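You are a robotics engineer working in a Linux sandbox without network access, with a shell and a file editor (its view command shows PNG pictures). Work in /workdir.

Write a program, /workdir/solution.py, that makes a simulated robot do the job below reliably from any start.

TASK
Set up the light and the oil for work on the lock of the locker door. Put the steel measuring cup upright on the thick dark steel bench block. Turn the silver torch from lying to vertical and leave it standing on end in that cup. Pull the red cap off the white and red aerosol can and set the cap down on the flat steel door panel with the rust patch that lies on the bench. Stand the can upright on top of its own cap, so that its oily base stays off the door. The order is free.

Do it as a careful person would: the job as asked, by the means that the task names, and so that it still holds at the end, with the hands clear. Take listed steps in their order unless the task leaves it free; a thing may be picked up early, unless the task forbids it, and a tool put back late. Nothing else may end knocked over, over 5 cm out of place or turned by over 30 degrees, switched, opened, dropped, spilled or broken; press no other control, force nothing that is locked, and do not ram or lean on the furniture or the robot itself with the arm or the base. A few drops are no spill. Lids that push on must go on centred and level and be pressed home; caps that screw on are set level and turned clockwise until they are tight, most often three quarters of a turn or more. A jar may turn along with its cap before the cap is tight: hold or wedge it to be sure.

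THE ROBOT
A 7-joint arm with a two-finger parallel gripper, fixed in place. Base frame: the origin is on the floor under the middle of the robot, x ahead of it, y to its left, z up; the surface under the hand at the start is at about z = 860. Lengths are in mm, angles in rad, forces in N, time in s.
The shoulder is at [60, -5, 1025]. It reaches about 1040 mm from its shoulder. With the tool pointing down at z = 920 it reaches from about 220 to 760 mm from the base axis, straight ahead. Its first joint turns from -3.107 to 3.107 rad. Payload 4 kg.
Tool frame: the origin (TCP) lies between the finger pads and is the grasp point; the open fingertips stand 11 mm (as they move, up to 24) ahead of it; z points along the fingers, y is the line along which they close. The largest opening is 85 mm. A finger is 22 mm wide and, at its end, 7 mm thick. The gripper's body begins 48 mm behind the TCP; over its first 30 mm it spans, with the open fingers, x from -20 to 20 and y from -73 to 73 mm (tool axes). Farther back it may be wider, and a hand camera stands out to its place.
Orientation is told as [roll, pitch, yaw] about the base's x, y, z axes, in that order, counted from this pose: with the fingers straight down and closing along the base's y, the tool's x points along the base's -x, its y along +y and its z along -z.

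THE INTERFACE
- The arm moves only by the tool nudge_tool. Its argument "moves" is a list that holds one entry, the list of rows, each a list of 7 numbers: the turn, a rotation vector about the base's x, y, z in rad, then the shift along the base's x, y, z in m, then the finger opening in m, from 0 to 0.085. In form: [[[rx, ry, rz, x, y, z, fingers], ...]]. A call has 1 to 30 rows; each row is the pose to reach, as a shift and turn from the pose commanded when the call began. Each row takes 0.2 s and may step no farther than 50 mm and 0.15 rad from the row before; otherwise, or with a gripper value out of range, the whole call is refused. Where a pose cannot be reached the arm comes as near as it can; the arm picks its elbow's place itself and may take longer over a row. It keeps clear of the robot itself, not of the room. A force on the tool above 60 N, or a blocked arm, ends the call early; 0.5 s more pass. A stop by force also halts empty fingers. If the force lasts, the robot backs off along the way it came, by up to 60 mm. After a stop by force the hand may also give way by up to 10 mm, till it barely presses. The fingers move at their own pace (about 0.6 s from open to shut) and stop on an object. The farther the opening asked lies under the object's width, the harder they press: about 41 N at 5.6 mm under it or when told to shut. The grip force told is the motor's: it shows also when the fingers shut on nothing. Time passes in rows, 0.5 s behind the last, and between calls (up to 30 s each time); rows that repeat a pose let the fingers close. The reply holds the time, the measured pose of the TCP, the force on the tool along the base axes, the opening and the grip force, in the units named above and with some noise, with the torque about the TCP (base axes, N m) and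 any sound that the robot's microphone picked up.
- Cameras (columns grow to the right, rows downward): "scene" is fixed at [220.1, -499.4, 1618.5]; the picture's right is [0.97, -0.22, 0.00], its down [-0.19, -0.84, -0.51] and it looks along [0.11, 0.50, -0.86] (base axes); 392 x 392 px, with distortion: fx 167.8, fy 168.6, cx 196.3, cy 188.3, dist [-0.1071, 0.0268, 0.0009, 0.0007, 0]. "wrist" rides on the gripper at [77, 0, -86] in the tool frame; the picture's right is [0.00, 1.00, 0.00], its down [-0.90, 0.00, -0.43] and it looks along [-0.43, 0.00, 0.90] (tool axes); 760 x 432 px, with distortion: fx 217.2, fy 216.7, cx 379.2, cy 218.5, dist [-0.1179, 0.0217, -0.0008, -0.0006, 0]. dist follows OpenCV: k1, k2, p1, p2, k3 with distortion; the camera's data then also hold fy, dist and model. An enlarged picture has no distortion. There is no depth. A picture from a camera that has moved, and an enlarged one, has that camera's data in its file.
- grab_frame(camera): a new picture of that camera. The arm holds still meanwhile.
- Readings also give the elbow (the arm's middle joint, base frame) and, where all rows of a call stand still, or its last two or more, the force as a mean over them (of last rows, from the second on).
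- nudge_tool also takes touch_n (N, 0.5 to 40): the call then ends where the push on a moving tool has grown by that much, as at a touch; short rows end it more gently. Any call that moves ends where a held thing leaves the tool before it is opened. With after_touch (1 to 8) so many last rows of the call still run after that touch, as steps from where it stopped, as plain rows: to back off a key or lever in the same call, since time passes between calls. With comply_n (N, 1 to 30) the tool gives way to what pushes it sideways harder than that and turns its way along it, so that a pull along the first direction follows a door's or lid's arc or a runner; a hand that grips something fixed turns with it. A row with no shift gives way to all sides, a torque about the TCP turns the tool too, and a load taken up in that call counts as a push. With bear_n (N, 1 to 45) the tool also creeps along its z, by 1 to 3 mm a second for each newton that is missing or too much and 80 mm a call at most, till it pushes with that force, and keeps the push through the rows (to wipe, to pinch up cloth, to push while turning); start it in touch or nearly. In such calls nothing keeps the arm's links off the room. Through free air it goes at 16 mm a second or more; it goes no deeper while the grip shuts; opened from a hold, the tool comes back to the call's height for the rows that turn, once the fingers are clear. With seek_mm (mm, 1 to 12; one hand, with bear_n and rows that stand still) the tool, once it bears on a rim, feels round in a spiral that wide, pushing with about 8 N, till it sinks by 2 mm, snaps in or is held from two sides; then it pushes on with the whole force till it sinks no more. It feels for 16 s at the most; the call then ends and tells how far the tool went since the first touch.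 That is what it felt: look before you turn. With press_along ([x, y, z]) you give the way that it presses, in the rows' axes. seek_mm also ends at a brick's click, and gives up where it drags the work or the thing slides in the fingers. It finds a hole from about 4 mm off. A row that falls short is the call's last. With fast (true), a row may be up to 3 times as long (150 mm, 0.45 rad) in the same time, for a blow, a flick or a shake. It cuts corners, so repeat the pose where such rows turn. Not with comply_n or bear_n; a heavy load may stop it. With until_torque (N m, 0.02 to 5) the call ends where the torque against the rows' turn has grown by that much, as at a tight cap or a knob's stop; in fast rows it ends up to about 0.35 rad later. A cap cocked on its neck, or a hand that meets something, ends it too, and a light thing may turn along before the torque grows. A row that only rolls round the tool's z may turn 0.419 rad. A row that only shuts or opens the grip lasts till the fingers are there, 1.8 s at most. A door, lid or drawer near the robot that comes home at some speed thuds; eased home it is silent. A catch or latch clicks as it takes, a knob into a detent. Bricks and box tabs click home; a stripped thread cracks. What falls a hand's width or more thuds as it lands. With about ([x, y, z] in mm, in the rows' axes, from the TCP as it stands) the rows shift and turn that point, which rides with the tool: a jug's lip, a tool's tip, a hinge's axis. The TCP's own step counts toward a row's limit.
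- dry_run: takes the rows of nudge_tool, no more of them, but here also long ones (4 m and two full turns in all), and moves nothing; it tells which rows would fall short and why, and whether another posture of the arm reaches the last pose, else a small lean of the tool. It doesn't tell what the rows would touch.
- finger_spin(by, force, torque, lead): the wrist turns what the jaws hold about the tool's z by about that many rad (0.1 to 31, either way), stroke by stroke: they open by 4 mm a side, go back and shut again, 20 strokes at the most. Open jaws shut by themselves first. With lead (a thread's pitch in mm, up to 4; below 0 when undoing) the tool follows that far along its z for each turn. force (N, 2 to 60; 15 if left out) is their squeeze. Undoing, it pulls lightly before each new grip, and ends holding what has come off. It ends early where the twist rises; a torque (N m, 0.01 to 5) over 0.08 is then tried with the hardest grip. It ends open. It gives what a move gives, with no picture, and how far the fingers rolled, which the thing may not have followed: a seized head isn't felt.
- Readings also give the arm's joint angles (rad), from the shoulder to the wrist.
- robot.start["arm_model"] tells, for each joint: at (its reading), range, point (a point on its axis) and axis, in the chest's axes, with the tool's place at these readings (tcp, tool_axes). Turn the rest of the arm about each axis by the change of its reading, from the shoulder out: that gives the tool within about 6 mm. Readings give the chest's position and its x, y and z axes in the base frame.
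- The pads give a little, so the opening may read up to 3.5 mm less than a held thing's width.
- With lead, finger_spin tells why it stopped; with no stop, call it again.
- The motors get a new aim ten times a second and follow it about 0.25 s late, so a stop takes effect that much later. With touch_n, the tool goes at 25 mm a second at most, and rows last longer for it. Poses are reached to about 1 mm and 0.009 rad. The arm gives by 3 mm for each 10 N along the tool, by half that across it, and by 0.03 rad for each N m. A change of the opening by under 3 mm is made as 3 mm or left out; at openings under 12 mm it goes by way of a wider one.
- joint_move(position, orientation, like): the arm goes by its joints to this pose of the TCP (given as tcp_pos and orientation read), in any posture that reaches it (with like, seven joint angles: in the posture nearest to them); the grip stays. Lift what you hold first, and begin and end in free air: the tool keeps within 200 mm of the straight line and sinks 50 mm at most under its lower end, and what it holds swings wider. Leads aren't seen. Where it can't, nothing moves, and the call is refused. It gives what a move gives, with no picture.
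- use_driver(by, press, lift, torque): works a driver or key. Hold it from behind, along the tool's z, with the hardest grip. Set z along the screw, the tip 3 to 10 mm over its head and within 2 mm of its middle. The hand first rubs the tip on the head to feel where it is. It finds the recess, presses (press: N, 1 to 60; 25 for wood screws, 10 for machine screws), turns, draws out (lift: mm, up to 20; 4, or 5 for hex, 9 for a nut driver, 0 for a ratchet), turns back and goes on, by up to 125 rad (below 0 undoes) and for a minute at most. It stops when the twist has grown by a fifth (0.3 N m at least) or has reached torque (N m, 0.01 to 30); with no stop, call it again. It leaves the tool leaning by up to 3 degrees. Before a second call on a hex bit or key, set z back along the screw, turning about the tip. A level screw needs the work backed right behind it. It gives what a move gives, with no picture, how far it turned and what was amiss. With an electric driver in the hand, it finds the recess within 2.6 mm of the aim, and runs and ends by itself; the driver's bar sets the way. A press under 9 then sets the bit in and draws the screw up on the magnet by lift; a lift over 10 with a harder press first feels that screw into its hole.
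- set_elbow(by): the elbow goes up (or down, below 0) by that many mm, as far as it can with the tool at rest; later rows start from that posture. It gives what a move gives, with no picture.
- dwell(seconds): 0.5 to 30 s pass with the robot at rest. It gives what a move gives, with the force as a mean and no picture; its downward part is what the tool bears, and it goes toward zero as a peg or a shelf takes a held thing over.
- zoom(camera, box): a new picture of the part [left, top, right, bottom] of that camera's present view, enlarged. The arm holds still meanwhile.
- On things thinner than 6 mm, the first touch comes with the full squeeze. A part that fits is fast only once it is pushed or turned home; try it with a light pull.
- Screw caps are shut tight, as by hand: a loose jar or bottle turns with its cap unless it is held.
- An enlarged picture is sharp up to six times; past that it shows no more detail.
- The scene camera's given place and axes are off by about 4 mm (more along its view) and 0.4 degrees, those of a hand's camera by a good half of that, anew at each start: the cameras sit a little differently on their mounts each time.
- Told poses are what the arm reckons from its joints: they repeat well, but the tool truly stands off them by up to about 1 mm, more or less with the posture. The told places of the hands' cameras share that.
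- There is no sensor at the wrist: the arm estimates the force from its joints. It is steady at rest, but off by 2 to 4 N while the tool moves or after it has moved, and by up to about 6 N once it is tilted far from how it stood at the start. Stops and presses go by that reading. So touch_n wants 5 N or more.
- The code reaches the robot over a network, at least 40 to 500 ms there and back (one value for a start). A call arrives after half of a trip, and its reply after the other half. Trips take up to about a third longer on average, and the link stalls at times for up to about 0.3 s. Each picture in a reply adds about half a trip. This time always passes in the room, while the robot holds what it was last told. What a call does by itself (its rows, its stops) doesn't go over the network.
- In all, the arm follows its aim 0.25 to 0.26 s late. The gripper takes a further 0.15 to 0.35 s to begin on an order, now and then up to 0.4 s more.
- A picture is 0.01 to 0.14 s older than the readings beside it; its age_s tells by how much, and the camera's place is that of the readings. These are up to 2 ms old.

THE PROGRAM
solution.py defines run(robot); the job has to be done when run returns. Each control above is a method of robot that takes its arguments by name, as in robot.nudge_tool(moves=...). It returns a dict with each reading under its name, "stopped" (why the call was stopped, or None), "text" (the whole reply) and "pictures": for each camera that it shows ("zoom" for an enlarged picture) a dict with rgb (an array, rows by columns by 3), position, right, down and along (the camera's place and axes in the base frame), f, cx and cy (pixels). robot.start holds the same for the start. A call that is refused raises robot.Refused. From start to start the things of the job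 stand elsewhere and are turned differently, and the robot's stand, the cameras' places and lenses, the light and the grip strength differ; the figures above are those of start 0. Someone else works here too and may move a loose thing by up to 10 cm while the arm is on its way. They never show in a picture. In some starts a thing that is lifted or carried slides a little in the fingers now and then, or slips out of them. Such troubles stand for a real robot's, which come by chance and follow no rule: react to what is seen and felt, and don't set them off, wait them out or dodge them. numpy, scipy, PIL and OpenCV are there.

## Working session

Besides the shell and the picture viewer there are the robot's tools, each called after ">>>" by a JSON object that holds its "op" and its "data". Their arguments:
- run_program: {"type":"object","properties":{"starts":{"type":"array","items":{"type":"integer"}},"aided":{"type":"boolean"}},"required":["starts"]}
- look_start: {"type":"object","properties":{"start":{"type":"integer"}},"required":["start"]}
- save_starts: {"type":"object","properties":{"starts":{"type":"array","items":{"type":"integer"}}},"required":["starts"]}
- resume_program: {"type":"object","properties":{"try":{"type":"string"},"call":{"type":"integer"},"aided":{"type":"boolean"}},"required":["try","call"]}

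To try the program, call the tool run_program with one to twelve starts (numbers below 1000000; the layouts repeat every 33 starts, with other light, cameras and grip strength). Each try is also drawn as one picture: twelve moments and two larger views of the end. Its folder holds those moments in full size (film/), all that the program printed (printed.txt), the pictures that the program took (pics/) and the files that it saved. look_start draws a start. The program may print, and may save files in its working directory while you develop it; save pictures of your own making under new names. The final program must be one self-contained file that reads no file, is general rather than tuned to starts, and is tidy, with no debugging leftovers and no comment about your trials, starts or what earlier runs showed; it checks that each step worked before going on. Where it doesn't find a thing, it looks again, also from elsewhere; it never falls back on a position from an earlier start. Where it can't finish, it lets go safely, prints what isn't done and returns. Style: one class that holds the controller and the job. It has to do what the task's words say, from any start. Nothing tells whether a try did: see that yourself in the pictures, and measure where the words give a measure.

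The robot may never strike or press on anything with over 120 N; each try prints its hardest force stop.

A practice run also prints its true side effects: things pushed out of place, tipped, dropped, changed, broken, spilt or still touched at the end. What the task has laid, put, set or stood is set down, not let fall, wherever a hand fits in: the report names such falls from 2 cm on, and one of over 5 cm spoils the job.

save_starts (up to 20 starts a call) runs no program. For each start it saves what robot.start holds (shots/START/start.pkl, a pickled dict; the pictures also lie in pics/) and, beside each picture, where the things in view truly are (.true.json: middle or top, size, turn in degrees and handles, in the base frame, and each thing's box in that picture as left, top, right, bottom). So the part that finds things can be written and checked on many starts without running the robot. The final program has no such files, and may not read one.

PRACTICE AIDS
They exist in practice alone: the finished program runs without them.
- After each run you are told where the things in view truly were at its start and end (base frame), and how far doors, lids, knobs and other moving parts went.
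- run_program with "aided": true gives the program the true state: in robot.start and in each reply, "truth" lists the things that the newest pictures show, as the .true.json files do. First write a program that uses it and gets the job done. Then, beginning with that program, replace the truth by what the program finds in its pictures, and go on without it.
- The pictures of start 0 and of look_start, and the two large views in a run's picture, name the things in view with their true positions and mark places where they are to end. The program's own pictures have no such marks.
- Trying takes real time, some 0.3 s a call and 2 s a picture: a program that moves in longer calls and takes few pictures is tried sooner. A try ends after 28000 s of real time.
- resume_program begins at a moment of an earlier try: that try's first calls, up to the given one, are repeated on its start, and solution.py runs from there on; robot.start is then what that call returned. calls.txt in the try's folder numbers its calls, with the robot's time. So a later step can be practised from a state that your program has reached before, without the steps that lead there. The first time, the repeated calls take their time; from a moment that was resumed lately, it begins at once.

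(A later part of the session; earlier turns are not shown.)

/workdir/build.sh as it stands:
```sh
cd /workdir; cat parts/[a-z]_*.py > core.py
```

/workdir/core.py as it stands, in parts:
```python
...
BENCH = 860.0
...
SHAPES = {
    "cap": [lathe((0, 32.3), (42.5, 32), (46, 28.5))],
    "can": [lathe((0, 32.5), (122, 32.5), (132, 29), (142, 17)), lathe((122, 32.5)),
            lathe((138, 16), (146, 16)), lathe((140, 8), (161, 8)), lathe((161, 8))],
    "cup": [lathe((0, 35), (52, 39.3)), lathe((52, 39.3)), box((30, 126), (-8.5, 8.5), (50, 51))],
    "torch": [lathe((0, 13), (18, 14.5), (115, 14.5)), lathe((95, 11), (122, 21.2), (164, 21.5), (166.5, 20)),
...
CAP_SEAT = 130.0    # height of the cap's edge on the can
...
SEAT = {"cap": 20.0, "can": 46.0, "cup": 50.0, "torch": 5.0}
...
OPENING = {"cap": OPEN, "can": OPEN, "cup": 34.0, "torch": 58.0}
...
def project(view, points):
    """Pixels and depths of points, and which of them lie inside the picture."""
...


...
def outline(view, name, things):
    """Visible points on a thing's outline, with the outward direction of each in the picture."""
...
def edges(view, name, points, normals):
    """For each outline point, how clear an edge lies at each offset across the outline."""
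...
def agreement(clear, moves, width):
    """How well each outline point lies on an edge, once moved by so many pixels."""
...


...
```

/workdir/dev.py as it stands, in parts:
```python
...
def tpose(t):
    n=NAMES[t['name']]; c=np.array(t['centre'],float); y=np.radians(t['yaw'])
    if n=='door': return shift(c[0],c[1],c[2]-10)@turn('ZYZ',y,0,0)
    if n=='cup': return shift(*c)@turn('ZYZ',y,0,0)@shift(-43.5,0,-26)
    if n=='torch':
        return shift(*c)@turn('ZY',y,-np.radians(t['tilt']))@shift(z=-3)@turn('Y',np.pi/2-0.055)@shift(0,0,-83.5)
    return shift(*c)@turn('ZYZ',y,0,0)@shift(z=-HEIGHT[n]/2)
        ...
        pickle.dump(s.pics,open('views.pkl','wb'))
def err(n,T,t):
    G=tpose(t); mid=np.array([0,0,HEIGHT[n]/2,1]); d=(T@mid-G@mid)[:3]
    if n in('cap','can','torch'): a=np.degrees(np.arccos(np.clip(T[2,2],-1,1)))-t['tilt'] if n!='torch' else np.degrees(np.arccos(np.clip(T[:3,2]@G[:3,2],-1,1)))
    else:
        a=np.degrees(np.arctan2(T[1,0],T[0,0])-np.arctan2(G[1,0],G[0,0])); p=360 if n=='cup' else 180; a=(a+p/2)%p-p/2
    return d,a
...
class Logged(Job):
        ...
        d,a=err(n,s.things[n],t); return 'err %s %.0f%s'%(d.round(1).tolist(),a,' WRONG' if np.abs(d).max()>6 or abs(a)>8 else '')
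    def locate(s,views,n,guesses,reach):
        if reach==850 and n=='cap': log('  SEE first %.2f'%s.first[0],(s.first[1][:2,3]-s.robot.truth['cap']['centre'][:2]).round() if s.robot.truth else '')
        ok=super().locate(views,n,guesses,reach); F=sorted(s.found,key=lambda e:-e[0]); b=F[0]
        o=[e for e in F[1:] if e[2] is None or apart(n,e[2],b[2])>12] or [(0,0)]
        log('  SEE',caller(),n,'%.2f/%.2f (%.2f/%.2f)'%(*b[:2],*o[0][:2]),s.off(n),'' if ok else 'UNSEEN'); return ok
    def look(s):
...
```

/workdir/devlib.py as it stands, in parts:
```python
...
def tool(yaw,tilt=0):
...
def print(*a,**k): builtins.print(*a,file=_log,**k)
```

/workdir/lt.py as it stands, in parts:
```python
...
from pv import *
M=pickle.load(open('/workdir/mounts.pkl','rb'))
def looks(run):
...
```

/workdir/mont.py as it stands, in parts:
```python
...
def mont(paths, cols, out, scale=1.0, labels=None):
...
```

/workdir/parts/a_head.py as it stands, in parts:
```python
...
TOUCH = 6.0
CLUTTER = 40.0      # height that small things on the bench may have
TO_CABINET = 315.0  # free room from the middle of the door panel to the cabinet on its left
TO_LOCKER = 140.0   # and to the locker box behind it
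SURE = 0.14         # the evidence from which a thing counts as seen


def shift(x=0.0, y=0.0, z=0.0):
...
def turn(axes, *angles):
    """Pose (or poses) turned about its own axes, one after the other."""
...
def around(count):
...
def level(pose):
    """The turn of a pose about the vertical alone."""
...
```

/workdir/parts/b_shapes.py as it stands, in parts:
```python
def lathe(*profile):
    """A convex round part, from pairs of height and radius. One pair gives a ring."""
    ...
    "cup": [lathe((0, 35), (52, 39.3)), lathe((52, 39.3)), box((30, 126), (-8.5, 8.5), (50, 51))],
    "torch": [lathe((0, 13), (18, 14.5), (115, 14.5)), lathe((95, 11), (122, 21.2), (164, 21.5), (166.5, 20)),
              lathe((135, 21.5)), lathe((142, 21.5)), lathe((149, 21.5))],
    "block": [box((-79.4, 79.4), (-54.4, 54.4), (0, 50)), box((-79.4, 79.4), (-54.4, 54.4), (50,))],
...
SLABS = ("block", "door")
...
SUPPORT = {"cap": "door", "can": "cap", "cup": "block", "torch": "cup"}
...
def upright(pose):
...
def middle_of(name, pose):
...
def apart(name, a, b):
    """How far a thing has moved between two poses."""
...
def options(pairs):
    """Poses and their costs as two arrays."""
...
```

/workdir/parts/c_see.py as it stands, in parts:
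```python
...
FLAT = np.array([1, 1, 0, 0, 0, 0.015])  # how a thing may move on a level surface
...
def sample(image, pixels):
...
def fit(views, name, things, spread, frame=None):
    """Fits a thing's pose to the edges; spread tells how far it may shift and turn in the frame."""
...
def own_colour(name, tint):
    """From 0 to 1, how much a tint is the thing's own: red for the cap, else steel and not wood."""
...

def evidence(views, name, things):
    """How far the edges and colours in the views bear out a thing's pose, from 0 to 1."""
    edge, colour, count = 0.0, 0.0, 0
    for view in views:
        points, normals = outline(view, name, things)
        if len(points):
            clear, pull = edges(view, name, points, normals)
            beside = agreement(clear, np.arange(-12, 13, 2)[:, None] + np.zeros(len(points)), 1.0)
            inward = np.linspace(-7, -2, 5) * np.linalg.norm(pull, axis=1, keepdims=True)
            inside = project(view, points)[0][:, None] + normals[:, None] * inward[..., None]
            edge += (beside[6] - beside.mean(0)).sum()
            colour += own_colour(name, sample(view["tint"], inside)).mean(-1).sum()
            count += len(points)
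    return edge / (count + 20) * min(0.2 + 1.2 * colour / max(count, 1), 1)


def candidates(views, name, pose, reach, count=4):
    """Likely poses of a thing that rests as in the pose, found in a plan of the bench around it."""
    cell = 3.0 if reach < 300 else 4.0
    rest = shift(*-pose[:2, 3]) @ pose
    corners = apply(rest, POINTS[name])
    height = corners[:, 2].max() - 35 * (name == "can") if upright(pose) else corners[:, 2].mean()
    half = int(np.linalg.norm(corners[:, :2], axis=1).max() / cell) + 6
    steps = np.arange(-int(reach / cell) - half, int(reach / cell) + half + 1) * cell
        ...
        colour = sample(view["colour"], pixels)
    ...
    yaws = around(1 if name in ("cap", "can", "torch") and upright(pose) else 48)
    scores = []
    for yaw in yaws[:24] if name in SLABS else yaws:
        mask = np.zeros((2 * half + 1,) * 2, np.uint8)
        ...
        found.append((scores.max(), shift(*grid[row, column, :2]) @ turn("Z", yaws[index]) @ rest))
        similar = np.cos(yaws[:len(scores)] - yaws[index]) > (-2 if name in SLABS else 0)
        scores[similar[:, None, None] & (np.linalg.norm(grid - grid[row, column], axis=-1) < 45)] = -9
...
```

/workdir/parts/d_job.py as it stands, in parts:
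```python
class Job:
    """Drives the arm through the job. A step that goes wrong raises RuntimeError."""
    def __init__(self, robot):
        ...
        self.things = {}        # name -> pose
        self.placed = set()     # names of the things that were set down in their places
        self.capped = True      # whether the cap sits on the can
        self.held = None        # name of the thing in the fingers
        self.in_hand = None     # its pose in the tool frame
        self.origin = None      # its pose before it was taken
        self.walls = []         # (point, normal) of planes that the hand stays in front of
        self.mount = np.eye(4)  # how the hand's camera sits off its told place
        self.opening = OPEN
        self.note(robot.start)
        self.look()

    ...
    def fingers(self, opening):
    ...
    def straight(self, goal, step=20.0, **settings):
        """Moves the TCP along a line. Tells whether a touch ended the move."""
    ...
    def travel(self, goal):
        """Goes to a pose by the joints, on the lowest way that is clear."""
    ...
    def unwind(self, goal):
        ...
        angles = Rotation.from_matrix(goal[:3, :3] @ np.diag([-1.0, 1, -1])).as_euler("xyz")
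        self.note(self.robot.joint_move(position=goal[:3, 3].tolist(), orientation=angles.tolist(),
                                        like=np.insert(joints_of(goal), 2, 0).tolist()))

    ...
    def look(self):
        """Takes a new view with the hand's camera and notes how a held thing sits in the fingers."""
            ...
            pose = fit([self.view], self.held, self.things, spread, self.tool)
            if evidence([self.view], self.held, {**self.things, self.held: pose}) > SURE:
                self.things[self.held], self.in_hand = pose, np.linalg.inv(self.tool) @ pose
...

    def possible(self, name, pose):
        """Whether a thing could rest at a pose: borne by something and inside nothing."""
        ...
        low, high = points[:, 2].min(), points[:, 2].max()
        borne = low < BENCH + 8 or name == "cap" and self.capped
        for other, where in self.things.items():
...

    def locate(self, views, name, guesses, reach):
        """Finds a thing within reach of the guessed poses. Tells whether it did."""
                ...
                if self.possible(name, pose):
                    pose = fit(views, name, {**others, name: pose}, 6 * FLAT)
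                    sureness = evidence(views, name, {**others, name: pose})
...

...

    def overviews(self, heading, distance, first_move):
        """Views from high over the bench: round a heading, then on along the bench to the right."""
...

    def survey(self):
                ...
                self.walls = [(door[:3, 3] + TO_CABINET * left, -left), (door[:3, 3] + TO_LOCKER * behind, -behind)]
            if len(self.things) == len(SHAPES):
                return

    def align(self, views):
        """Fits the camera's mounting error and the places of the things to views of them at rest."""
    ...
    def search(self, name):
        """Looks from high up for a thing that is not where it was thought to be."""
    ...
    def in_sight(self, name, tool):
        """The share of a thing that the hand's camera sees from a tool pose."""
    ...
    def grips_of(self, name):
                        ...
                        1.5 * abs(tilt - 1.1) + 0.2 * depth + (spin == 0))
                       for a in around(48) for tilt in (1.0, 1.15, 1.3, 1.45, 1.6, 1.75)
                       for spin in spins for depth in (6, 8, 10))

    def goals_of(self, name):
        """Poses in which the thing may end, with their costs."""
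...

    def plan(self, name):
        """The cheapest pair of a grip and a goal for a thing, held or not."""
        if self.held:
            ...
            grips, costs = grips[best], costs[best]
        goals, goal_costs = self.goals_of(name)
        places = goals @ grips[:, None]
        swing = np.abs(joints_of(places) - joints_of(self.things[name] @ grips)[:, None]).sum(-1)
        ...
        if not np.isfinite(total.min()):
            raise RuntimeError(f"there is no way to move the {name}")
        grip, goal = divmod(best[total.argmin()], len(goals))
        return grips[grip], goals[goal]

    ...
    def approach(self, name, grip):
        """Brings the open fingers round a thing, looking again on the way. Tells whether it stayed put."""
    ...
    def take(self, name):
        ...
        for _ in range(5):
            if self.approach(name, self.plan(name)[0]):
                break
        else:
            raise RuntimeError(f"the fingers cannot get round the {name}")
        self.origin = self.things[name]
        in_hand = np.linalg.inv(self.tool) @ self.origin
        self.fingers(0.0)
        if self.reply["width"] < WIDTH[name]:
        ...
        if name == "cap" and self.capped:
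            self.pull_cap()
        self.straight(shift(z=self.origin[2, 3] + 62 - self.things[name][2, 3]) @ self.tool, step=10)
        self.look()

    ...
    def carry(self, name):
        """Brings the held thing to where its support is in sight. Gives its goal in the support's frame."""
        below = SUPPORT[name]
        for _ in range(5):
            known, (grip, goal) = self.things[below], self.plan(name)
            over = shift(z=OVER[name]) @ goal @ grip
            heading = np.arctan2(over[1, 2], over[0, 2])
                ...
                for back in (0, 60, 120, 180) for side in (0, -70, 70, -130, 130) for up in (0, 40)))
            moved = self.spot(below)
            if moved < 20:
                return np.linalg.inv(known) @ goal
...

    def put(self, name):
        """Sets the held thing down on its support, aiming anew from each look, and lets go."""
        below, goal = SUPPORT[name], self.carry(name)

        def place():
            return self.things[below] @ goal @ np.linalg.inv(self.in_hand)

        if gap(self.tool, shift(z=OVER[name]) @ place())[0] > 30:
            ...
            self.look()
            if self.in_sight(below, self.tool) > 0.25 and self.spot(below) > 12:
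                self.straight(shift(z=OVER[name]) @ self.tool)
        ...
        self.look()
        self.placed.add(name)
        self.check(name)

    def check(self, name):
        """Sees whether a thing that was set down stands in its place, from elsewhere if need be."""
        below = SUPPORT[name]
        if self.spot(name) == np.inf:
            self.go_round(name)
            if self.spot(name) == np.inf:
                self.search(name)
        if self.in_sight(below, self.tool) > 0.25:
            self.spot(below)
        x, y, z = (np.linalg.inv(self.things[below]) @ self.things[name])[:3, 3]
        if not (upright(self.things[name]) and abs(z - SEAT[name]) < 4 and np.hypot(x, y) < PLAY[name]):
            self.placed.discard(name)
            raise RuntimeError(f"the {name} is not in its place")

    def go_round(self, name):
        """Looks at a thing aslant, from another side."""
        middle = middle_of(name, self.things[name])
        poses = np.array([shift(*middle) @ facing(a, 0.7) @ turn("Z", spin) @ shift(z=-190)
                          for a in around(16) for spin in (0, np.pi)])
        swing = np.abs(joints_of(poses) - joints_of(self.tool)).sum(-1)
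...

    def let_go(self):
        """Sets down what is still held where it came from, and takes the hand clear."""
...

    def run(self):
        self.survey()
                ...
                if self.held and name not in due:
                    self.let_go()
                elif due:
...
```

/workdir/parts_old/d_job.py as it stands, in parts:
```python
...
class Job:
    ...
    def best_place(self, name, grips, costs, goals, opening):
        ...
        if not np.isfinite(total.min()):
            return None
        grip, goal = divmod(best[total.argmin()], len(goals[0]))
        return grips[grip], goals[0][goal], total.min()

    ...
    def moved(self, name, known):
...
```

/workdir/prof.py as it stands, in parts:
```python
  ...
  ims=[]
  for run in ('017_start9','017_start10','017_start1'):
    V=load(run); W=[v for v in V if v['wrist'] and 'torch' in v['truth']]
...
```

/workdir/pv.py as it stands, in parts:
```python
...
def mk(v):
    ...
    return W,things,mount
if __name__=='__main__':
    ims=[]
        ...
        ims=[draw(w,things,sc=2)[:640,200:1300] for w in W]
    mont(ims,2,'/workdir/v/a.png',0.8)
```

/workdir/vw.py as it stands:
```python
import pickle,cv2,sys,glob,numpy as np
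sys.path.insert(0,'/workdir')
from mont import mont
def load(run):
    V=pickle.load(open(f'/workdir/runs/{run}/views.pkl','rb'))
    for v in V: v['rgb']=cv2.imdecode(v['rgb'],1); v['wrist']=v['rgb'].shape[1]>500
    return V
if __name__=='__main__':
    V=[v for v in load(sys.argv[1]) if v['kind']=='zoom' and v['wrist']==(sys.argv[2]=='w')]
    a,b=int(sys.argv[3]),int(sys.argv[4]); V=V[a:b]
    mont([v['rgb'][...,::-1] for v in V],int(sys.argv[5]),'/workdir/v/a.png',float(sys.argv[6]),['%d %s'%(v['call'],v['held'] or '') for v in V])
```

```bash
cd /workdir && cat > see.sh <<'E'
# perception lines of a run's logs
for d in runs/$1; do echo "== $d"; grep -hE "${2:-SEE|HAND|MOUNT|PULL|PRINT|MOVED|SLID|FOREARM|heard|FAILED|left the tool|out of reach}" $d/log.txt | sed -E 's/ q \[[^]]*\]//; s/stopped in row//; s/F \[[^]]*\]//; s/, /,/g; s/^ +//' | cut -c1-${3:-150}; done
E
sh see.sh '018_start*'
```

```text
== runs/018_start1
SEE first 0.88 [-9. -3.]
SEE survey cap 0.79/0.54 (0.08/0.00) err [1.5,0.4,0.0] 0 
SEE survey door 0.00/0.00 (0.00/0.00)  UNSEEN
SEE survey block 0.79/0.55 (0.39/0.25) err [1.4,-1.0,0.0] -0 
SEE survey cup 0.62/0.37 (0.43/0.26) err [0.9,-0.1,0.0] -0 
MOUNT [ 0.9 -0.  -2. ] cap err [1.6,0.1,0.0] 0 block err [1.8,-1.3,0.0] -0 cup err [0.2,-0.7,0.0] -0
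SEE survey torch 0.39/0.15 (0.37/0.17) err [2.9,1.0,-0.0] 1 
SEE survey door 0.00/0.00 (0.00/0.00)  UNSEEN
MOUNT [ 0.5 -0.1 -2.2] cap err [1.5,0.3,0.0] 0 block err [1.7,-1.3,0.0] -0 cup err [0.3,-0.7,0.0] -0 torch err [-8.7,17.8,-0.0] 2 WRONG
SEE survey door 0.00/0.00 (0.00/0.00)  UNSEEN
MOUNT [ 0.5  0.3 -2.4] cap err [1.4,0.4,0.0] 0 block err [1.4,-0.6,0.0] -0 cup err [0.6,-0.5,0.0] -0 torch err [-12.9,23.0,-0.0] 1 WRONG
SEE take.approach cup 0.68/0.42 (0.54/0.39) err [-1.4,-0.2,0.0] 1 
SEE take.approach cup 0.62/0.38 (0.49/0.34) err [-1.4,-0.5,0.0] 0 
SEE take.approach cup 0.53/0.34 (0.41/0.31) err [-0.2,-1.1,0.0] -1 
23 t48 go take fingers [646,113,905.5]  w 5.5 18   MOVED cup [0,0,-1] dy0 t3
HAND take cup 0.33 err [-0.2,-1.3,6.3] -1 WRONG
HAND put.carry.go_to_see cup 0.33 err [-2.0,2.0,3.0] -1
SEE put.carry block 0.69/0.51 (0.35/0.25) err [-0.1,0.7,0.0] 0 
HAND put cup 0.33 err [-1.5,1.9,2.8] -1
SEE put block 0.67/0.50 (0.33/0.24) err [0.3,0.9,0.0] 0 
HAND put cup 0.34 err [-1.2,1.8,2.0] -1
SEE put.check cup 0.53/0.31 (0.30/0.19) err [-0.2,2.4,0.0] -1 
SEE put.check block 0.68/0.48 (0.29/0.19) err [-0.1,0.4,0.0] 0 
SEE take.approach torch 0.42/0.18 (0.41/0.20) err [-16.9,23.5,-0.0] 2 WRONG 
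SEE take.approach torch 0.41/0.20 (0.40/0.16) err [2.0,0.1,-0.0] 0 
SEE take.approach torch 0.51/0.26 (0.30/0.13) err [0.9,-0.3,-0.0] 2 
SEE take.approach torch 0.49/0.25 (0.31/0.17) err [1.3,1.5,-0.0] 0 
SEE take.approach torch 0.47/0.29 (0.30/0.20) err [0.6,1.7,-0.0] 1 
HAND take torch 0.31 err [1.5,0.7,-2.5] 1
HAND put.carry.go_to_see torch 0.27 err [1.2,-2.0,4.3] 2
SEE put.carry cup 0.47/0.31 (0.45/0.34) err [3.9,-0.9,0.0] 1 
HAND put torch 0.26 err [1.4,-2.0,1.3] 1
SEE put cup 0.36/0.23 (0.34/0.23) err [2.6,-0.8,0.0] -3 
HAND put torch 0.21 err [1.7,-1.7,1.8] 1
SEE put.check torch 0.32/0.25 (0.10/0.06) err [-4.7,2.9,1.7] 0 
SEE put.check cup 0.44/0.29 (0.41/0.30) err [3.3,-1.5,0.0] -3 
PRINT Not done: the cap does not stand on the door.
PRINT Not done: the can does not stand on the cap.
== runs/018_start5
SEE first 0.90 [-1. -1.]
SEE survey cap 0.68/0.43 (0.07/0.00) err [-1.3,1.6,0.0] 0 
SEE survey door 0.00/0.00 (0.00/0.00)  UNSEEN
SEE survey block 0.77/0.53 (0.27/0.15) err [-1.7,-0.6,0.0] 0 
SEE survey cup 0.59/0.34 (0.44/0.27) err [-2.8,0.7,0.0] 1 
MOUNT [ 1.2 -4.2 -2.9] cap err [-0.5,0.9,0.0] 0 block err [-0.2,-0.5,0.0] 0 cup err [-2.0,-0.6,0.0] 1
SEE survey torch 0.42/0.20 (0.37/0.17) err [2.3,-1.0,-0.0] 2 
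SEE survey door 0.00/0.00 (0.00/0.00)  UNSEEN
MOUNT [ 1.4 -3.3 -2.4] cap err [-0.8,0.8,0.0] 0 block err [-0.8,-0.8,0.0] 0 cup err [-2.1,-0.3,0.0] 1 torch err [2.2,0.7,-0.0] 2
SEE survey door 0.00/0.00 (0.00/0.00)  UNSEEN
MOUNT [ 1.8 -2.8 -2.3] cap err [-0.7,0.6,0.0] 0 block err [-0.8,-0.5,0.0] 0 cup err [-2.2,-0.3,0.0] 1 torch err [1.8,0.5,-0.0] 2
SEE take.approach cup 0.70/0.44 (0.42/0.28) err [-1.8,-0.4,0.0] 1 
SEE take.approach cup 0.64/0.40 (0.36/0.24) err [-1.6,-0.4,0.0] 1 
SEE take.approach cup 0.50/0.33 (0.19/0.07) err [-1.1,-1.2,0.0] -0 
23 t66 go take fingers [530,173,905.7]  w 5.5 31   MOVED cup [-2,0,0] dy-1 t3
HAND take cup 0.33 err [-0.2,-1.2,4.7] 2
26 t77 t carry go_to_see travel [250,446,1134.6]  w 5.2 31  | cup in hand [21. 71. 28.] y29 t3 SLID [ 2. -2.  6.]
27 t80 t carry go_to_see travel [141,473,981.3]  w 4.8 30  | cup in hand [22. 71. 34.] y65 t1 SLID [1. 1. 6.]
HAND put.carry.go_to_see cup 0.30 err [-4.9,0.8,6.7] -2 WRONG
SEE put.carry block 0.70/0.52 (0.24/0.18) err [-0.8,-0.2,0.0] 0 
HAND put cup 0.32 err [-5.2,0.7,4.4] -2
SEE put block 0.68/0.50 (0.26/0.20) err [-0.5,-0.6,0.0] 0 
HAND put cup 0.31 err [-5.3,0.7,3.8] -2
HAND put cup 0.32 err [-4.7,1.5,4.4] -2
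SEE put block 0.68/0.51 (0.24/0.16) err [-1.0,-0.2,0.0] 0 
HAND put cup 0.32 err [-5.7,0.7,5.0] -2
41 t99 go put fingers [142,473,964.8]  w 34.0 0   MOVED cup [0,-1,-3] dy0 t0
SEE put.check cup 0.61/0.41 (0.47/0.36) err [0.7,1.7,0.0] -0 
SEE put.check block 0.70/0.49 (0.25/0.18) err [-0.7,-0.2,0.0] 0 
SEE take.approach torch 0.46/0.20 (0.33/0.19) err [0.5,2.1,-0.0] 3 
SEE take.approach torch 0.46/0.20 (0.42/0.29) err [0.1,2.6,-0.0] 3 
SEE take.approach torch 0.45/0.25 (0.38/0.29) err [-1.2,0.1,-0.0] 0 
HAND take torch 0.20 err [-1.7,1.7,-1.6] 1
55 t131 t carry go_to_see travel [784,-149,1112.3]  w 0.0 24  8: the held t | torch in hand [-108.  -57.  236.] y-18 t72 SLID [-108.  -56.  231.] hear
PRINT While moving the torch: the torch has left the fingers
SEE recover.search torch 0.44/0.22 (0.38/0.19) err [14.2,-0.6,-0.9] 72 WRONG 
PRINT While moving the torch: there is no way to move the torch
SEE recover.search torch 0.49/0.26 (0.38/0.18) err [14.2,-0.6,-0.9] 72 WRONG 
PRINT While moving the torch: there is no way to move the torch
SEE recover.search torch 0.48/0.25 (0.39/0.18) err [13.7,-0.5,-0.9] 72 WRONG 
PRINT While moving the torch: there is no way to move the torch
SEE recover.search torch 0.46/0.23 (0.37/0.17) err [-1.3,5.2,-0.9] 72 WRONG 
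PRINT While moving the torch: there is no way to move the torch
SEE recover.search torch 0.47/0.25 (0.37/0.17) err [14.0,-0.5,-0.9] 72 WRONG 
PRINT Not done: the cap does not stand on the door.
PRINT Not done: the can does not stand on the cap.
PRINT Not done: the torch does not stand on the cup.
```

```bash
cd /workdir && cat > tv.py <<'E'
from pv import *
ims=[]
for run,calls in (('018_start1',None),('018_start5',None),('017_start2',None),('017_start9',None)):
    V=[v for v in load(run) if v['wrist'] and v['kind']=='zoom' and 'torch' in v['truth'] and v['truth']['torch']['centre'][2]<890 and not v['held']]
    M=pickle.load(open('/workdir/mounts.pkl','rb')); k=0
    V.sort(key=lambda v:np.linalg.norm(v['position']-np.array(v['truth']['torch']['centre'])))
    for v in (V[0],V[2],V[5]):
        w=mk(v); w['pose']=w['told']@M['017_'+run[4:]]; T=tpose(v['truth']['torch'])
        px,d,_=project(w,middle_of('torch',T)[None]); h=int(190*115/d[0]); sc=200/h
        A=np.array([[sc,0,200-sc*px[0,0]],[0,sc,200-sc*px[0,1]]]); im=cv2.warpAffine((255*(w['rgb'][...,::-1]/255.)**0.7).astype('u1'),A,(400,400),flags=cv2.INTER_CUBIC)
        p,nr=outline(w,'torch',{'torch':T})
        if len(p):
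          c,_=edges(w,'torch',p,nr); a=agreement(c,np.zeros(len(p)),1.0)
          for (u,vv),g in zip(project(w,p)[0]@A[:,:2].T+A[:,2],a): cv2.circle(im,(int(u),int(vv)),1,(0,255,0) if g>.4 else (255,0,255),-1)
        ims.append(im)
mont(ims,4,'/workdir/v/a.png',1.0)
E
python tv.py
```

```text
(no output)
```

View /workdir/v/a.png

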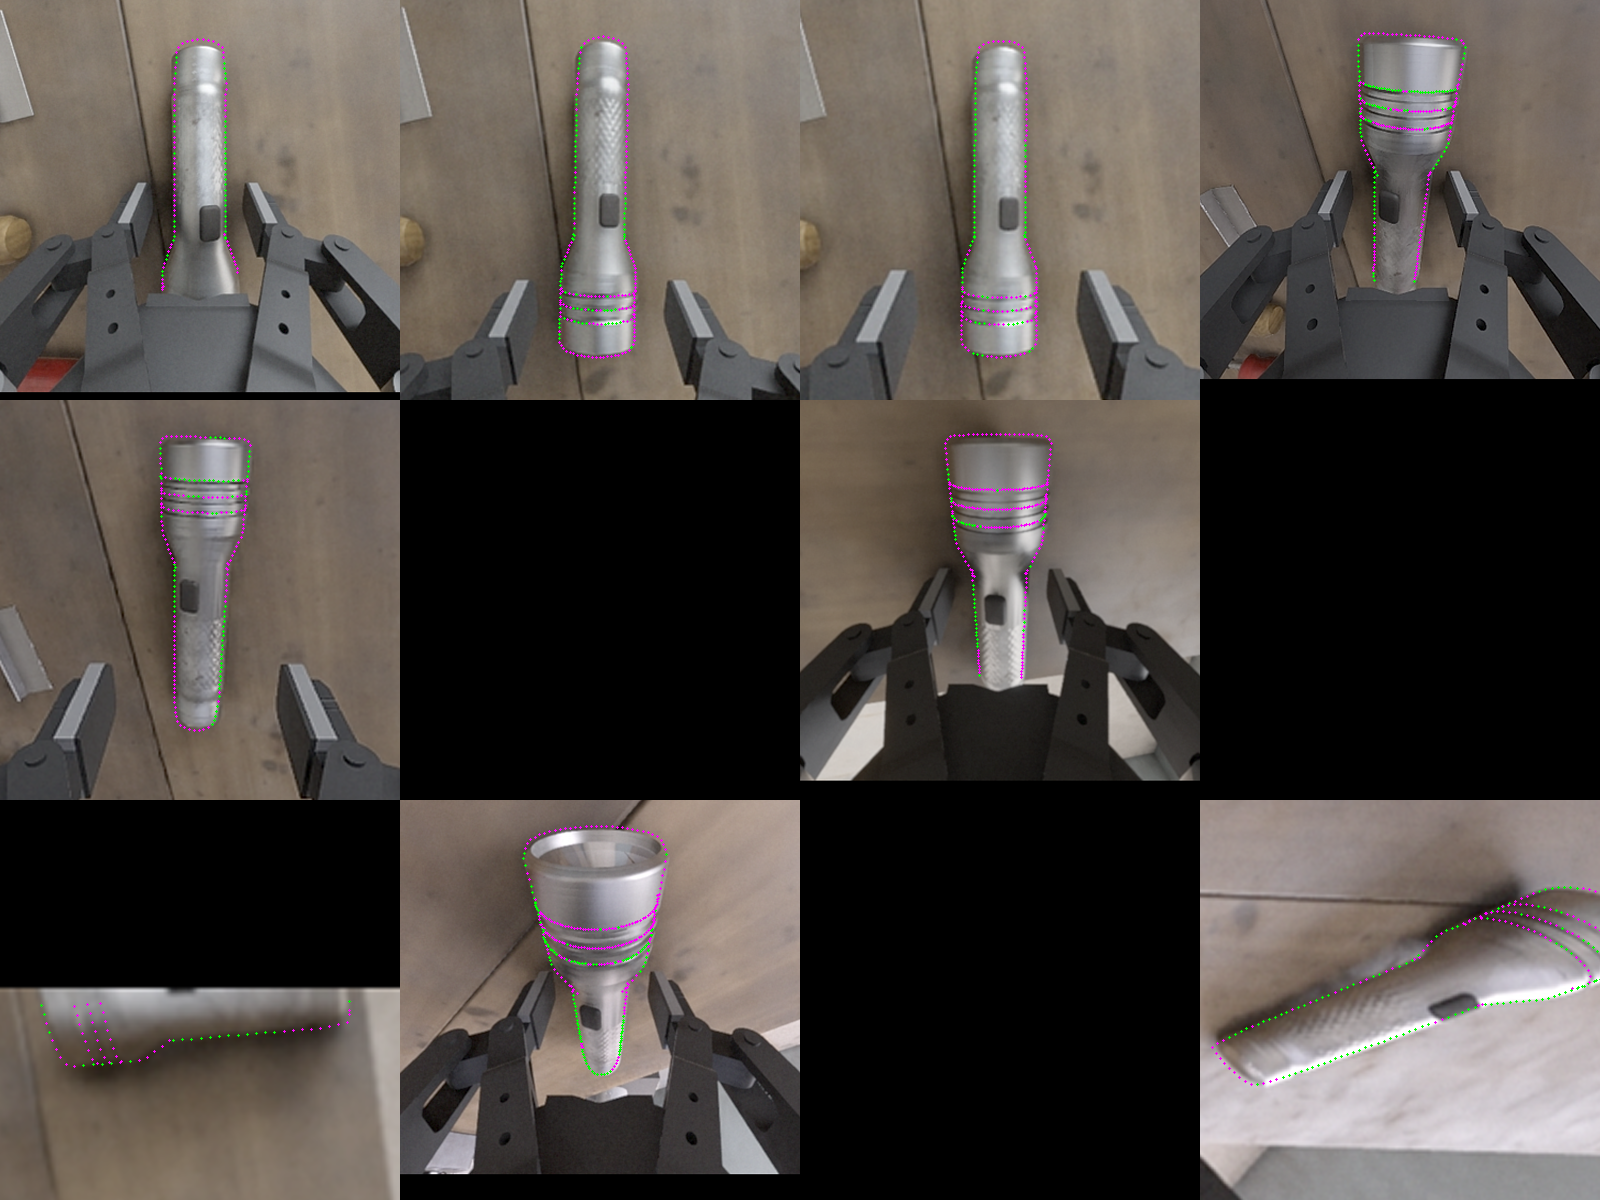

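```bash
cd /workdir && python - <<'E'
s=open('parts/b_shapes.py').read()
s=s.replace('''lathe((95, 11), (122, 21.2), (164, 21.5), (166.5, 20)),
              lathe((135, 21.5)), lathe((142, 21.5)), lathe((149, 21.5))],''','''lathe((95, 11), (122, 21), (164, 21.2), (166, 20))],''')
s=s.replace('lathe((0, 13), (18, 14.5), (115, 14.5))','lathe((0.5, 12.5), (18, 14.2), (115, 14.2))')
open('parts/b_shapes.py','w').write(s)
s=open('parts/c_see.py').read()
a=s.index('def evidence('); b=s.index('def candidates')
s=s[:a]+'''def evidence(views, name, things):
    """How far the edges and colours in the views bear out a thing's pose, from 0 to about 1."""
    edge, colour, contrast, count = 0.0, 0.0, 0.0, 0
    for view in views:
        points, normals = outline(view, name, things)
        if len(points):
            clear, pull = edges(view, name, points, normals)
            beside = agreement(clear, np.arange(-12, 13, 2)[:, None] + np.zeros(len(points)), 1.3)
            across = np.r_[-7:-2, 3:8] * np.linalg.norm(pull, axis=1, keepdims=True)
            tint = sample(view["tint"], project(view, points)[0][:, None] + normals[:, None] * across[..., None])
            step = (tint[:, 5:].mean(1) - tint[:, :5].mean(1)) @ ((-2, 0) if name == "cap" else (0, 6))
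            edge += (beside[6] - beside.mean(0)).sum()
            colour += own_colour(name, tint[:, :5]).mean(-1).sum()
            contrast += np.clip(step, 0, 1).sum()
            count += len(points)
    return (edge + 0.4 * contrast) / (count + 20) * min(0.2 + 1.2 * colour / max(count, 1), 1)


'''+s[b:]
open('parts/c_see.py','w').write(s)
s=open('parts/d_job.py').read()
s=s.replace('borne = low < BENCH + 8 or name == "cap" and self.capped','borne = low < BENCH + 8 or name in SLABS or name == "cap" and self.capped')
s=s.replace('{**others, name: pose}, 6 * FLAT)','{**others, name: pose}, 4 * FLAT)')
open('parts/d_job.py','w').write(s)
s=open('dev.py').read()
s=s.replace("""        return shift(*c)@turn('ZY',y,-np.radians(t['tilt']))""","""        if c[2]<935 and t['tilt']>10: return shift(c[0],c[1],879)@turn('ZY',y,np.pi/2-0.055)@shift(0,0,-83.5)
        return shift(*c)@turn('ZY',y,-np.radians(t['tilt']))""")
open('dev.py','w').write(s)
s=open('pv.py').read()
a=s.index('def err('); s=s[:a]; open('pv.py','w').write(s)
E
sh build.sh
cat > lt.py <<'E'
# offline test of locate on saved views
from pv import *
import re
M=pickle.load(open('/workdir/mounts.pkl','rb'))
def job(things,capped,held):
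    j=Job.__new__(Job); j.things=dict(things); j.capped=capped; j.held=held; return j
def looks(run):
    V=[v for v in load(run) if v['wrist'] and v['kind']=='zoom'][4:]
    order=['cap','can','cup','torch']; i=0; k=0
    for v in V:
        t=v['tag']; n=order[min(i,3)]
        if 'take' in t: kind='take'; name=n
        elif 'pull_cap' in t: continue
        else:
            k+=1; kind=['lift','below','down','after'][k-1]; name=SUPPORT[n] if k==2 else n
            if k==4: k=0; i+=1
        if kind=='take' and name in v['truth'] and np.linalg.norm(np.subtract(v['reading']['tcp_pos'],v['truth'][name]['centre']))<60: kind='at'
        if name not in v['truth'] or kind in('lift','down'): continue
        w=mk(v); w['pose']=w['told']@M[run]
        yield kind,name,[w],{m:tpose(t) for m,t in v['truth'].items()},v
    S=[v for v in load(run) if v['wrist'] and v['kind']=='zoom'][1:4]; W=[mk(v) for v in S]; truth={}
    for v,w in zip(S,W): truth.update(v['truth']); w['pose']=w['told']@M[run]
    for name in ('block','cup','torch'): yield 'survey',name,W,{m:tpose(t) for m,t in truth.items()},dict(truth=truth,held=None)
def one(run):
    rng=np.random.default_rng(1); out=[]
    for kind,name,W,things,v in looks(run):
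        if ONLY and name not in ONLY: continue
        G=things[name]; a=rng.random()*7; r=rng.uniform(15,100); c=shift(*middle_of(name,G))
        P=shift(r*np.cos(a),r*np.sin(a))@c@turn('Z',rng.normal()*.2)@np.linalg.inv(c)@G
        if name=='torch' and not upright(G): P=shift(*G[:2,2]*rng.choice([-50,-25,25,50]))@G
        res=[]
        for prior in (shift(*rng.normal(size=2)*2)@G,P):
            j=job({**things,name:prior},name=='cap' and G[2,3]>980,v['held']); j.locate(W,name,[prior],130 if kind!='survey' else 600)
            F=sorted(j.found,key=lambda e:-e[0]); ok=lambda e:e[2] is not None and apart(name,e[2],G)<9
            g=next((e for e in F if ok(e)),(0,0,None)); b=next((e for e in F if not ok(e)))
            far=max([e[1] for e in F if e[2] is None or np.linalg.norm(middle_of(name,e[2])-middle_of(name,G))>90])
            res.append((g[0]-b[0],g[1],b[1],far,apart(name,g[2],G) if g[1] else 99))
        out.append(((name,kind),res))
    return out
ONLY=sys.argv[1:]
if __name__=='__main__':
  from multiprocessing import Pool
  R={}
  for out in Pool(2).map(one,['017_start%d'%k for k in (1,2,5,6,8,9,10)]):
    for k,res in out: R.setdefault(k,[]).append(res)
  f=lambda x:' '.join('%d'%round(v*100) for v in x)
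  for k,r in R.items():
    r=np.array(r); print('%-6s%-6s'%k,'sure',f(r[:,0,1]),'| margin',f(r[:,0,0]),'| moved',f(r[:,1,0]),'| far',f([r[...,3].max()]),'| err',f(r[:,0,4]/100))
E
export OMP_NUM_THREADS=1; time python lt.py
```

```text
cap   take   sure 90 94 93 92 89 89 94 | margin 108 112 112 109 108 104 112 | moved 87 91 90 90 86 87 91 | far 1 | err 0 0 0 0 1 1 0
cap   at     sure 85 86 88 83 82 87 82 | margin 95 97 101 95 94 97 93 | moved 81 81 84 76 74 84 -28 | far 1 | err 1 0 0 1 1 1 0
door  below  sure 84 85 83 84 88 85 83 | margin 53 36 31 39 37 32 45 | moved 42 33 28 34 35 29 42 | far 0 | err 1 0 0 2 1 0 0
cap   after  sure 48 46 50 75 45 45 42 | margin 64 64 67 91 58 60 58 | moved 31 27 30 54 27 25 23 | far 3 | err 1 0 0 1 0 0 1
can   take   sure 66 59 61 60 55 62 53 | margin 57 49 46 55 49 49 39 | moved 51 43 41 47 45 45 40 | far 23 | err 0 2 1 2 1 1 2
can   at     sure 47 44 49 46 44 47 46 | margin 45 42 44 36 39 40 43 | moved 38 38 35 38 33 35 40 | far 19 | err 1 0 0 1 2 1 1
cap   below  sure 64 63 74 65 64 68 72 | margin 78 80 87 86 80 81 85 | moved 61 60 70 62 62 66 68 | far 1 | err 1 2 0 1 1 0 1
can   after  sure 48 50 51 58 55 49 49 | margin 63 66 67 77 69 63 66 | moved 60 63 63 76 68 62 60 | far 0 | err 2 3 1 2 1 2 2
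cup   take   sure 77 65 79 52 77 63 77 62 70 56 76 55 71 59 | margin 14 6 33 6 31 13 26 44 24 24 4 1 22 20 | moved 11 9 31 2 21 -67 23 5 18 15 2 -1 20 17 | far 32 | err 2 2 1 1 2 2 1 2 2 2 1 1 3 3
block below  sure 95 93 78 84 64 80 81 | margin 59 75 56 45 42 53 78 | moved -109 -109 -94 -97 -75 -93 -98 | far 24 | err 2 2 1 3 2 1 1
cup   after  sure 54 49 54 51 42 53 53 | margin 29 30 25 25 2 27 13 | moved 28 27 22 22 0 24 11 | far 0 | err 2 1 2 4 3 2 3
torch take   sure 66 57 62 58 71 66 62 | margin 31 26 31 19 41 39 22 | moved 22 23 18 14 21 25 19 | far 50 | err 2 5 5 5 2 2 3
torch at     sure 71 54 69 57 67 72 47 | margin 27 25 33 34 42 38 31 | moved 19 23 28 13 16 35 29 | far 44 | err 4 2 1 5 4 2 3
cup   below  sure 37 13 17 40 28 60 45 | margin 1 20 23 13 8 8 39 | moved -4 -27 -16 10 6 -62 -31 | far 20 | err 4 1 6 5 6 2 1
torch after  sure 37 31 36 36 40 57 | margin 45 39 19 25 50 50 | moved 43 0 20 -19 0 46 | far 13 | err 1 2 1 0 1 1
block survey sure 95 96 95 86 93 86 102 | margin 61 96 64 77 53 76 102 | moved 36 56 61 60 50 38 76 | far 43 | err 2 3 0 4 1 1 1
cup   survey sure 74 79 80 72 70 76 71 | margin 33 30 33 30 33 29 36 | moved 30 31 25 26 30 25 32 | far 24 | err 1 1 3 2 2 2 3
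torch survey sure 58 45 51 56 71 65 53 | margin 20 8 8 19 39 5 8 | moved 15 5 -76 8 18 -84 6 | far 46 | err 4 4 3 4 4 3 5
real	1m38.978s
user	2m45.295s
sys	0m1.406s
```

```bash
cd /workdir && python - <<'E'
def rep(s,a,b):
    assert a in s,a
    return s.replace(a,b,1)
s=open('parts/a_head.py').read()
s=rep(s,'SURE = 0.14         # the evidence from which a thing counts as seen\n','SURE = 0.36         # the evidence from which a thing counts as found\nFAINT = 0.12        # and that which will do where it is known to be\n')
open('parts/a_head.py','w').write(s)
s=open('parts/c_see.py').read()
s=rep(s,'''    scores = []
    for yaw in yaws[:24] if name in SLABS else yaws:''','''    yaws, scores = yaws[:24] - np.pi / 2 if name in SLABS else yaws, []
    for yaw in yaws:''')
s=rep(s,'np.cos(yaws[:len(scores)] - yaws[index])','np.cos(yaws - yaws[index])')
open('parts/c_see.py','w').write(s)
s=open('parts/d_job.py').read()
a=s.index('    def locate('); b=s.index('    def overviews')
s=s[:a]+'''    def locate(self, views, name, guesses, reach, least=SURE):
        """Finds a thing within reach of the guessed poses; at its known pose the least evidence will do."""
        known = self.things.get(name)
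        others = {other: pose for other, pose in self.things.items() if not (self.capped and other == "can")}
        found = []
        self.found = [(0, 0, None)]
        for guess in guesses:
            likely = candidates(views, name, guess, reach)
            for likeness, start in likely + [(likely[0][0] + 0.25, guess)] * (guess is known):
                if start is known or self.possible(name, start):
                    pose = fit(views, name, {**others, name: start}, 4 * FLAT)
                    sureness = evidence(views, name, {**others, name: pose})
                    self.found.append((sureness + 0.25 * likeness, sureness, pose))
                    if sureness > (least if start is known else SURE):
                        found.append((sureness + 0.25 * likeness, pose if sureness > SURE else known))
        if found:
            self.things[name] = pose = max(found, key=lambda entry: entry[0])[1]
            if name == "cap":
                self.capped = pose[2, 3] > BENCH + CAP_SEAT - 10
                if self.capped:
                    self.things["can"] = pose @ shift(z=-CAP_SEAT)
        return bool(found)

    def spot(self, name, least=SURE):
        """Looks for a thing near its known pose in the last view. Gives how far it has moved."""
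        known = self.things[name]
        if not self.locate([self.view], name, [known], 130, least):
            return np.inf
        return apart(name, known, self.things[name])

'''+s[b:]
s=rep(s,'{**self.things, self.held: pose}) > SURE','{**self.things, self.held: pose}) > 2 * FAINT')
s=rep(s,'''            if len(self.things) == len(SHAPES):
                return
''','''            if len(self.things) == len(SHAPES):
                break
        self.homes = dict(self.things)
''')
s=rep(s,'''        self.origin = None      # its pose before it was taken
''','')
s=rep(s,'''        self.placed = set()''','''        self.homes = {}         # name -> pose when first seen
        self.placed = set()''')
s=rep(s,'(1.0, 1.15, 1.3, 1.45, 1.6, 1.75)','(1.0, 1.15, 1.3, 1.45, 1.6, 1.75, 1.95, 2.15)')
s=rep(s,'''    def plan(self, name):
        """The cheapest pair of a grip and a goal for a thing, held or not."""''','''    def homes_of(self, name):
        """Poses in which the thing may be put back, with their costs."""
        return options((self.homes[name] @ turn("Z", a), 1 - np.cos(a))
                       for a in around(48) if name != "cup" or np.cos(a) > 0.9)

    def plan(self, name, goals, goal_costs):
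        """The cheapest pair of a grip and one of the goals for a thing, held or not; None if there is none."""''')
s=rep(s,'''        goals, goal_costs = self.goals_of(name)
''','')
s=rep(s,'''            raise RuntimeError(f"there is no way to move the {name}")
        grip, goal''','''            return None
        grip, goal''')
s=rep(s,'''            if self.approach(name, self.plan(name)[0]):
                break''','''            plan = self.plan(name, *self.goals_of(name)) or self.plan(name, *self.homes_of(name))
            if not plan:
                raise RuntimeError(f"there is no grip for the {name}")
            if self.approach(name, plan[0]):
                break''')
s=rep(s,'''        self.origin = self.things[name]
        in_hand = np.linalg.inv(self.tool) @ self.origin
''','''        in_hand, top = np.linalg.inv(self.tool) @ self.things[name], self.tool[2, 3] + LIFT
''')
s=rep(s,'shift(z=self.origin[2, 3] + 62 - self.things[name][2, 3]) @ self.tool','shift(z=top - self.tool[2, 3]) @ self.tool')
s=rep(s,'''        """Brings the held thing to where its support is in sight. Gives its goal in the support's frame."""''','''        """Brings the held thing to where its support is in sight. Gives its goal in the support's frame, if any."""''')
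s=rep(s,'''            known, (grip, goal) = self.things[below], self.plan(name)
''','''            known, plan = self.things[below], self.plan(name, *self.goals_of(name))
            if not plan:
                return None
            grip, goal = plan
''')
s=rep(s,'moved = self.spot(below)\n','moved = self.spot(below, FAINT)\n')
s=rep(s,'''        below, goal = SUPPORT[name], self.carry(name)
''','''        below, goal = SUPPORT[name], self.carry(name)
        if goal is None:
            self.put_back()
            raise RuntimeError(f"the {name} needs a new grip")
''')
s=rep(s,'self.spot(below) > 12','self.spot(below, FAINT) > 12')
s=rep(s,'''        self.held = None
        self.things[name] = shift(*self.things[name][:2, 3], self.things[below][2, 3] + SEAT[name]) @ level(self.things[name])
        self.fingers(OPENING[name])
        self.straight(self.tool @ shift(z=-100), step=12)
        self.look()
        self.placed.add(name)
        self.check(name)
''','''        pose = self.things[name]
        self.release(shift(*pose[:2, 3], self.things[below][2, 3] + SEAT[name]) @ level(pose))
        self.placed.add(name)
        self.check(name)

    def put_back(self):
        """Sets the held thing down where it was first seen."""
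        grip, goal = self.plan(self.held, *self.homes_of(self.held)) or (np.linalg.inv(self.in_hand), self.homes[self.held])
        self.travel(shift(z=LIFT) @ goal @ grip)
        self.straight(shift(z=-15) @ goal @ grip, step=3, touch_n=TOUCH)
        self.release(goal)

    def release(self, pose):
        """Lets the held thing come to rest at a pose, draws the hand back and looks."""
        name, self.held = self.held, None
        self.things[name] = pose
        self.fingers(OPENING[name])
        self.straight(self.tool @ shift(z=-100), step=12)
        self.look()
''')
s=rep(s,'''        if self.spot(name) == np.inf:
            self.go_round(name)
            if self.spot(name) == np.inf:
                self.search(name)
        if self.in_sight(below, self.tool) > 0.25:
            self.spot(below)
''','''        self.placed.discard(name)
        if self.spot(name, 2 * FAINT) == np.inf:
            self.go_round(name)
            if self.spot(name, 2 * FAINT) == np.inf:
                self.search(name)
        if self.in_sight(below, self.tool) > 0.25:
            self.spot(below, FAINT)
''')
s=rep(s,'''            self.placed.discard(name)
            raise RuntimeError(f"the {name} is not in its place")
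''','''            raise RuntimeError(f"the {name} is not in its place")
        self.placed.add(name)
''')
s=rep(s,'''        self.placed.add(name)
        self.check(name)
''','''        self.check(name)
''')
a=s.index('    def let_go('); b=s.index('    def run(self)')
s=s[:a]+s[b:]
s=rep(s,'self.let_go()','self.put_back()')
open('parts/d_job.py','w').write(s)
s=open('parts/a_head.py').read()
s=rep(s,'CLUTTER =','LIFT = 62.0         # how far a thing is raised before it is carried\nCLUTTER =')
open('parts/a_head.py','w').write(s)
s=open('dev.py').read()
s=rep(s,'def locate(s,views,n,guesses,reach):','def locate(s,views,n,guesses,reach,least=SURE):')
s=rep(s,'super().locate(views,n,guesses,reach)','super().locate(views,n,guesses,reach,least)')
s=rep(s,"'%.2f/%.2f (%.2f/%.2f)'%(*b[:2],*o[0][:2])","'%.2f m%.2f'%(b[1],b[0]-o[0][0])")
open('dev.py','w').write(s)
E
sh build.sh; python -c "import core"
```

```text
(no output)
```

>>> {"op": "run_program", "data": {"starts": [3,5], "aided": true}}

```text
start 3: the program ran to its end; ended at 321 s after 187 calls; force stops 0; side effects: lubricant can tipped; picture: runs/019_start3/film.png
truly, at the start (base frame, mm): measuring cup middle [524.0, 108.0, 886.0], turned -147.0 degrees; steel bench block middle [153.0, 464.0, 885.0], turned 42.0 degrees; torch middle [649.0, -89.0, 882.0], turned 99.0 degrees; penetrating oil can middle [438.0, 223.0, 941.0], turned 25.0 degrees; locker box door panel middle [501.0, 539.0, 870.0], turned -47.0 degrees; lid middle [438.0, 223.0, 1013.0], turned 25.0 degrees
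truly, at the end (base frame, mm): measuring cup middle [172.0, 502.0, 936.0], turned 64.0 degrees; steel bench block middle [153.0, 464.0, 885.0], turned 42.0 degrees; torch middle [154.0, 465.0, 997.0], turned 146.0 degrees; penetrating oil can middle [460.0, 334.0, 893.0], turned -95.0 degrees; locker box door panel middle [501.0, 539.0, 870.0], turned -47.0 degrees; lid middle [532.0, 328.0, 893.0], turned -95.0 degrees; sanding block middle [297.0, 721.0, 875.0], turned 40.0 degrees
truly, parts that move: middle bench drawer slides from 0 (shut) to 320 (open) mm: 0 at the start, 0 to 0 on the way, 0 at the end; locker box door stop turns from -45 (shut) to 60 (open) degrees: 40 at the start, 40 to 40 on the way, 40 at the end; left bench drawer slides from 0 (shut) to 320 (open) mm: 0 at the start, 0 to 0 on the way, 0 at the end; locker box door lock barrel turns from 0 (shut) to 360 (open) degrees: -0 at the start, -0 to -0 on the way, -0 at the end; locker box hinge turns from 0 (shut) to 95 (open) degrees: 0 at the start, 0 to 0 on the way, 0 at the end; right bench drawer slides from 0 (shut) to 320 (open) mm: 0 at the start, 0 to 0 on the way, 0 at the end
While moving the cap: the cap needs a new grip
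While looking for the cap: 0.0853 is not a number from 0 to 0.085
While moving the cap: the cap has left the fingers
While moving the cap: the fingers cannot get round the cap
While looking for the cap: 0.0853 is not a number from 0 to 0.085
While moving the cap: the fingers cannot get round the cap
While looking for the cap: 0.0853 is not a number from 0 to 0.085
While moving the cap: the fingers cannot get round the cap
While looking for the cap: 0.0853 is not a number from 0 to 0.085
Not done: the cap does not stand on the door.
Not done: the can does not stand on the cap.

start 5: the program ran to its end; ended at 421 s after 221 calls; force stops 0; side effects: lubricant can tipped; picture: runs/019_start5/film.png
truly, at the start (base frame, mm): measuring cup middle [499.0, 105.0, 886.0], turned -102.0 degrees; steel bench block middle [172.0, 493.0, 885.0], turned -104.0 degrees; torch middle [784.0, -166.0, 882.0], turned -58.0 degrees; penetrating oil can middle [416.0, 216.0, 941.0], turned 3.0 degrees; locker box door panel middle [466.0, 503.0, 870.0], turned -47.0 degrees; lid middle [416.0, 216.0, 1013.0], turned 3.0 degrees
truly, at the end (base frame, mm): measuring cup middle [172.0, 535.0, 936.0], turned 91.0 degrees; steel bench block middle [172.0, 493.0, 885.0], turned -104.0 degrees; torch middle [171.0, 493.0, 997.0], turned 143.0 degrees; penetrating oil can middle [436.0, 236.0, 893.0], turned 71.0 degrees; locker box door panel middle [466.0, 503.0, 870.0], turned -47.0 degrees; lid middle [505.0, 213.0, 893.0], turned -109.0 degrees; sanding block middle [262.0, 686.0, 875.0], turned 40.0 degrees; cotton rag middle [532.0, 790.0, 873.0], its own corners [[536.0, 794.0, 861.0], [622.0, 800.0, 861.0], [580.0, 745.0, 865.0], [409.0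, 762.0, 862.0]], 43% lying open
truly, parts that move: locker box door stop turns from -45 (shut) to 60 (open) degrees: 40 at the start, 40 to 40 on the way, 40 at the end; middle bench drawer slides from 0 (shut) to 320 (open) mm: 0 at the start, 0 to 0 on the way, 0 at the end; locker box hinge turns from 0 (shut) to 95 (open) degrees: 0 at the start, 0 to 0 on the way, 0 at the end; left bench drawer slides from 0 (shut) to 320 (open) mm: 0 at the start, 0 to 0 on the way, 0 at the end; locker box door lock barrel turns from 0 (shut) to 360 (open) degrees: -0 at the start, -0 to -0 on the way, 0 at the end; left fixing tab turns from 0 (shut) to 60 (open) degrees: 50 at the start, 50 to 50 on the way, 50 at the end; right fixing tab turns from 0 (shut) to 60 (open) degrees: 50 at the start, 50 to 50 on the way, 50 at the end; locker box door lock bolt slides from 0 (shut) to 11 (open) mm: 0 at the start, 0 to 0 on the way, 0 at the end
While moving the cap: the cap does not come to stand on the door
While moving the cap: the cap needs a new grip
While looking for the cap: 0.0852 is not a number from 0 to 0.085
While moving the cap: the cap needs a new grip
While looking for the cap: 0.0852 is not a number from 0 to 0.085
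While moving the cap: the cap has left the fingers
While moving the cap: the fingers cannot get round the cap
While looking for the cap: 0.0852 is not a number from 0 to 0.085
While moving the cup: the arm stopped in row 23: the held thing left the tool; the commanded pose is now the measured one
Not done: the cap does not stand on the door.
Not done: the can does not stand on the cap.
```

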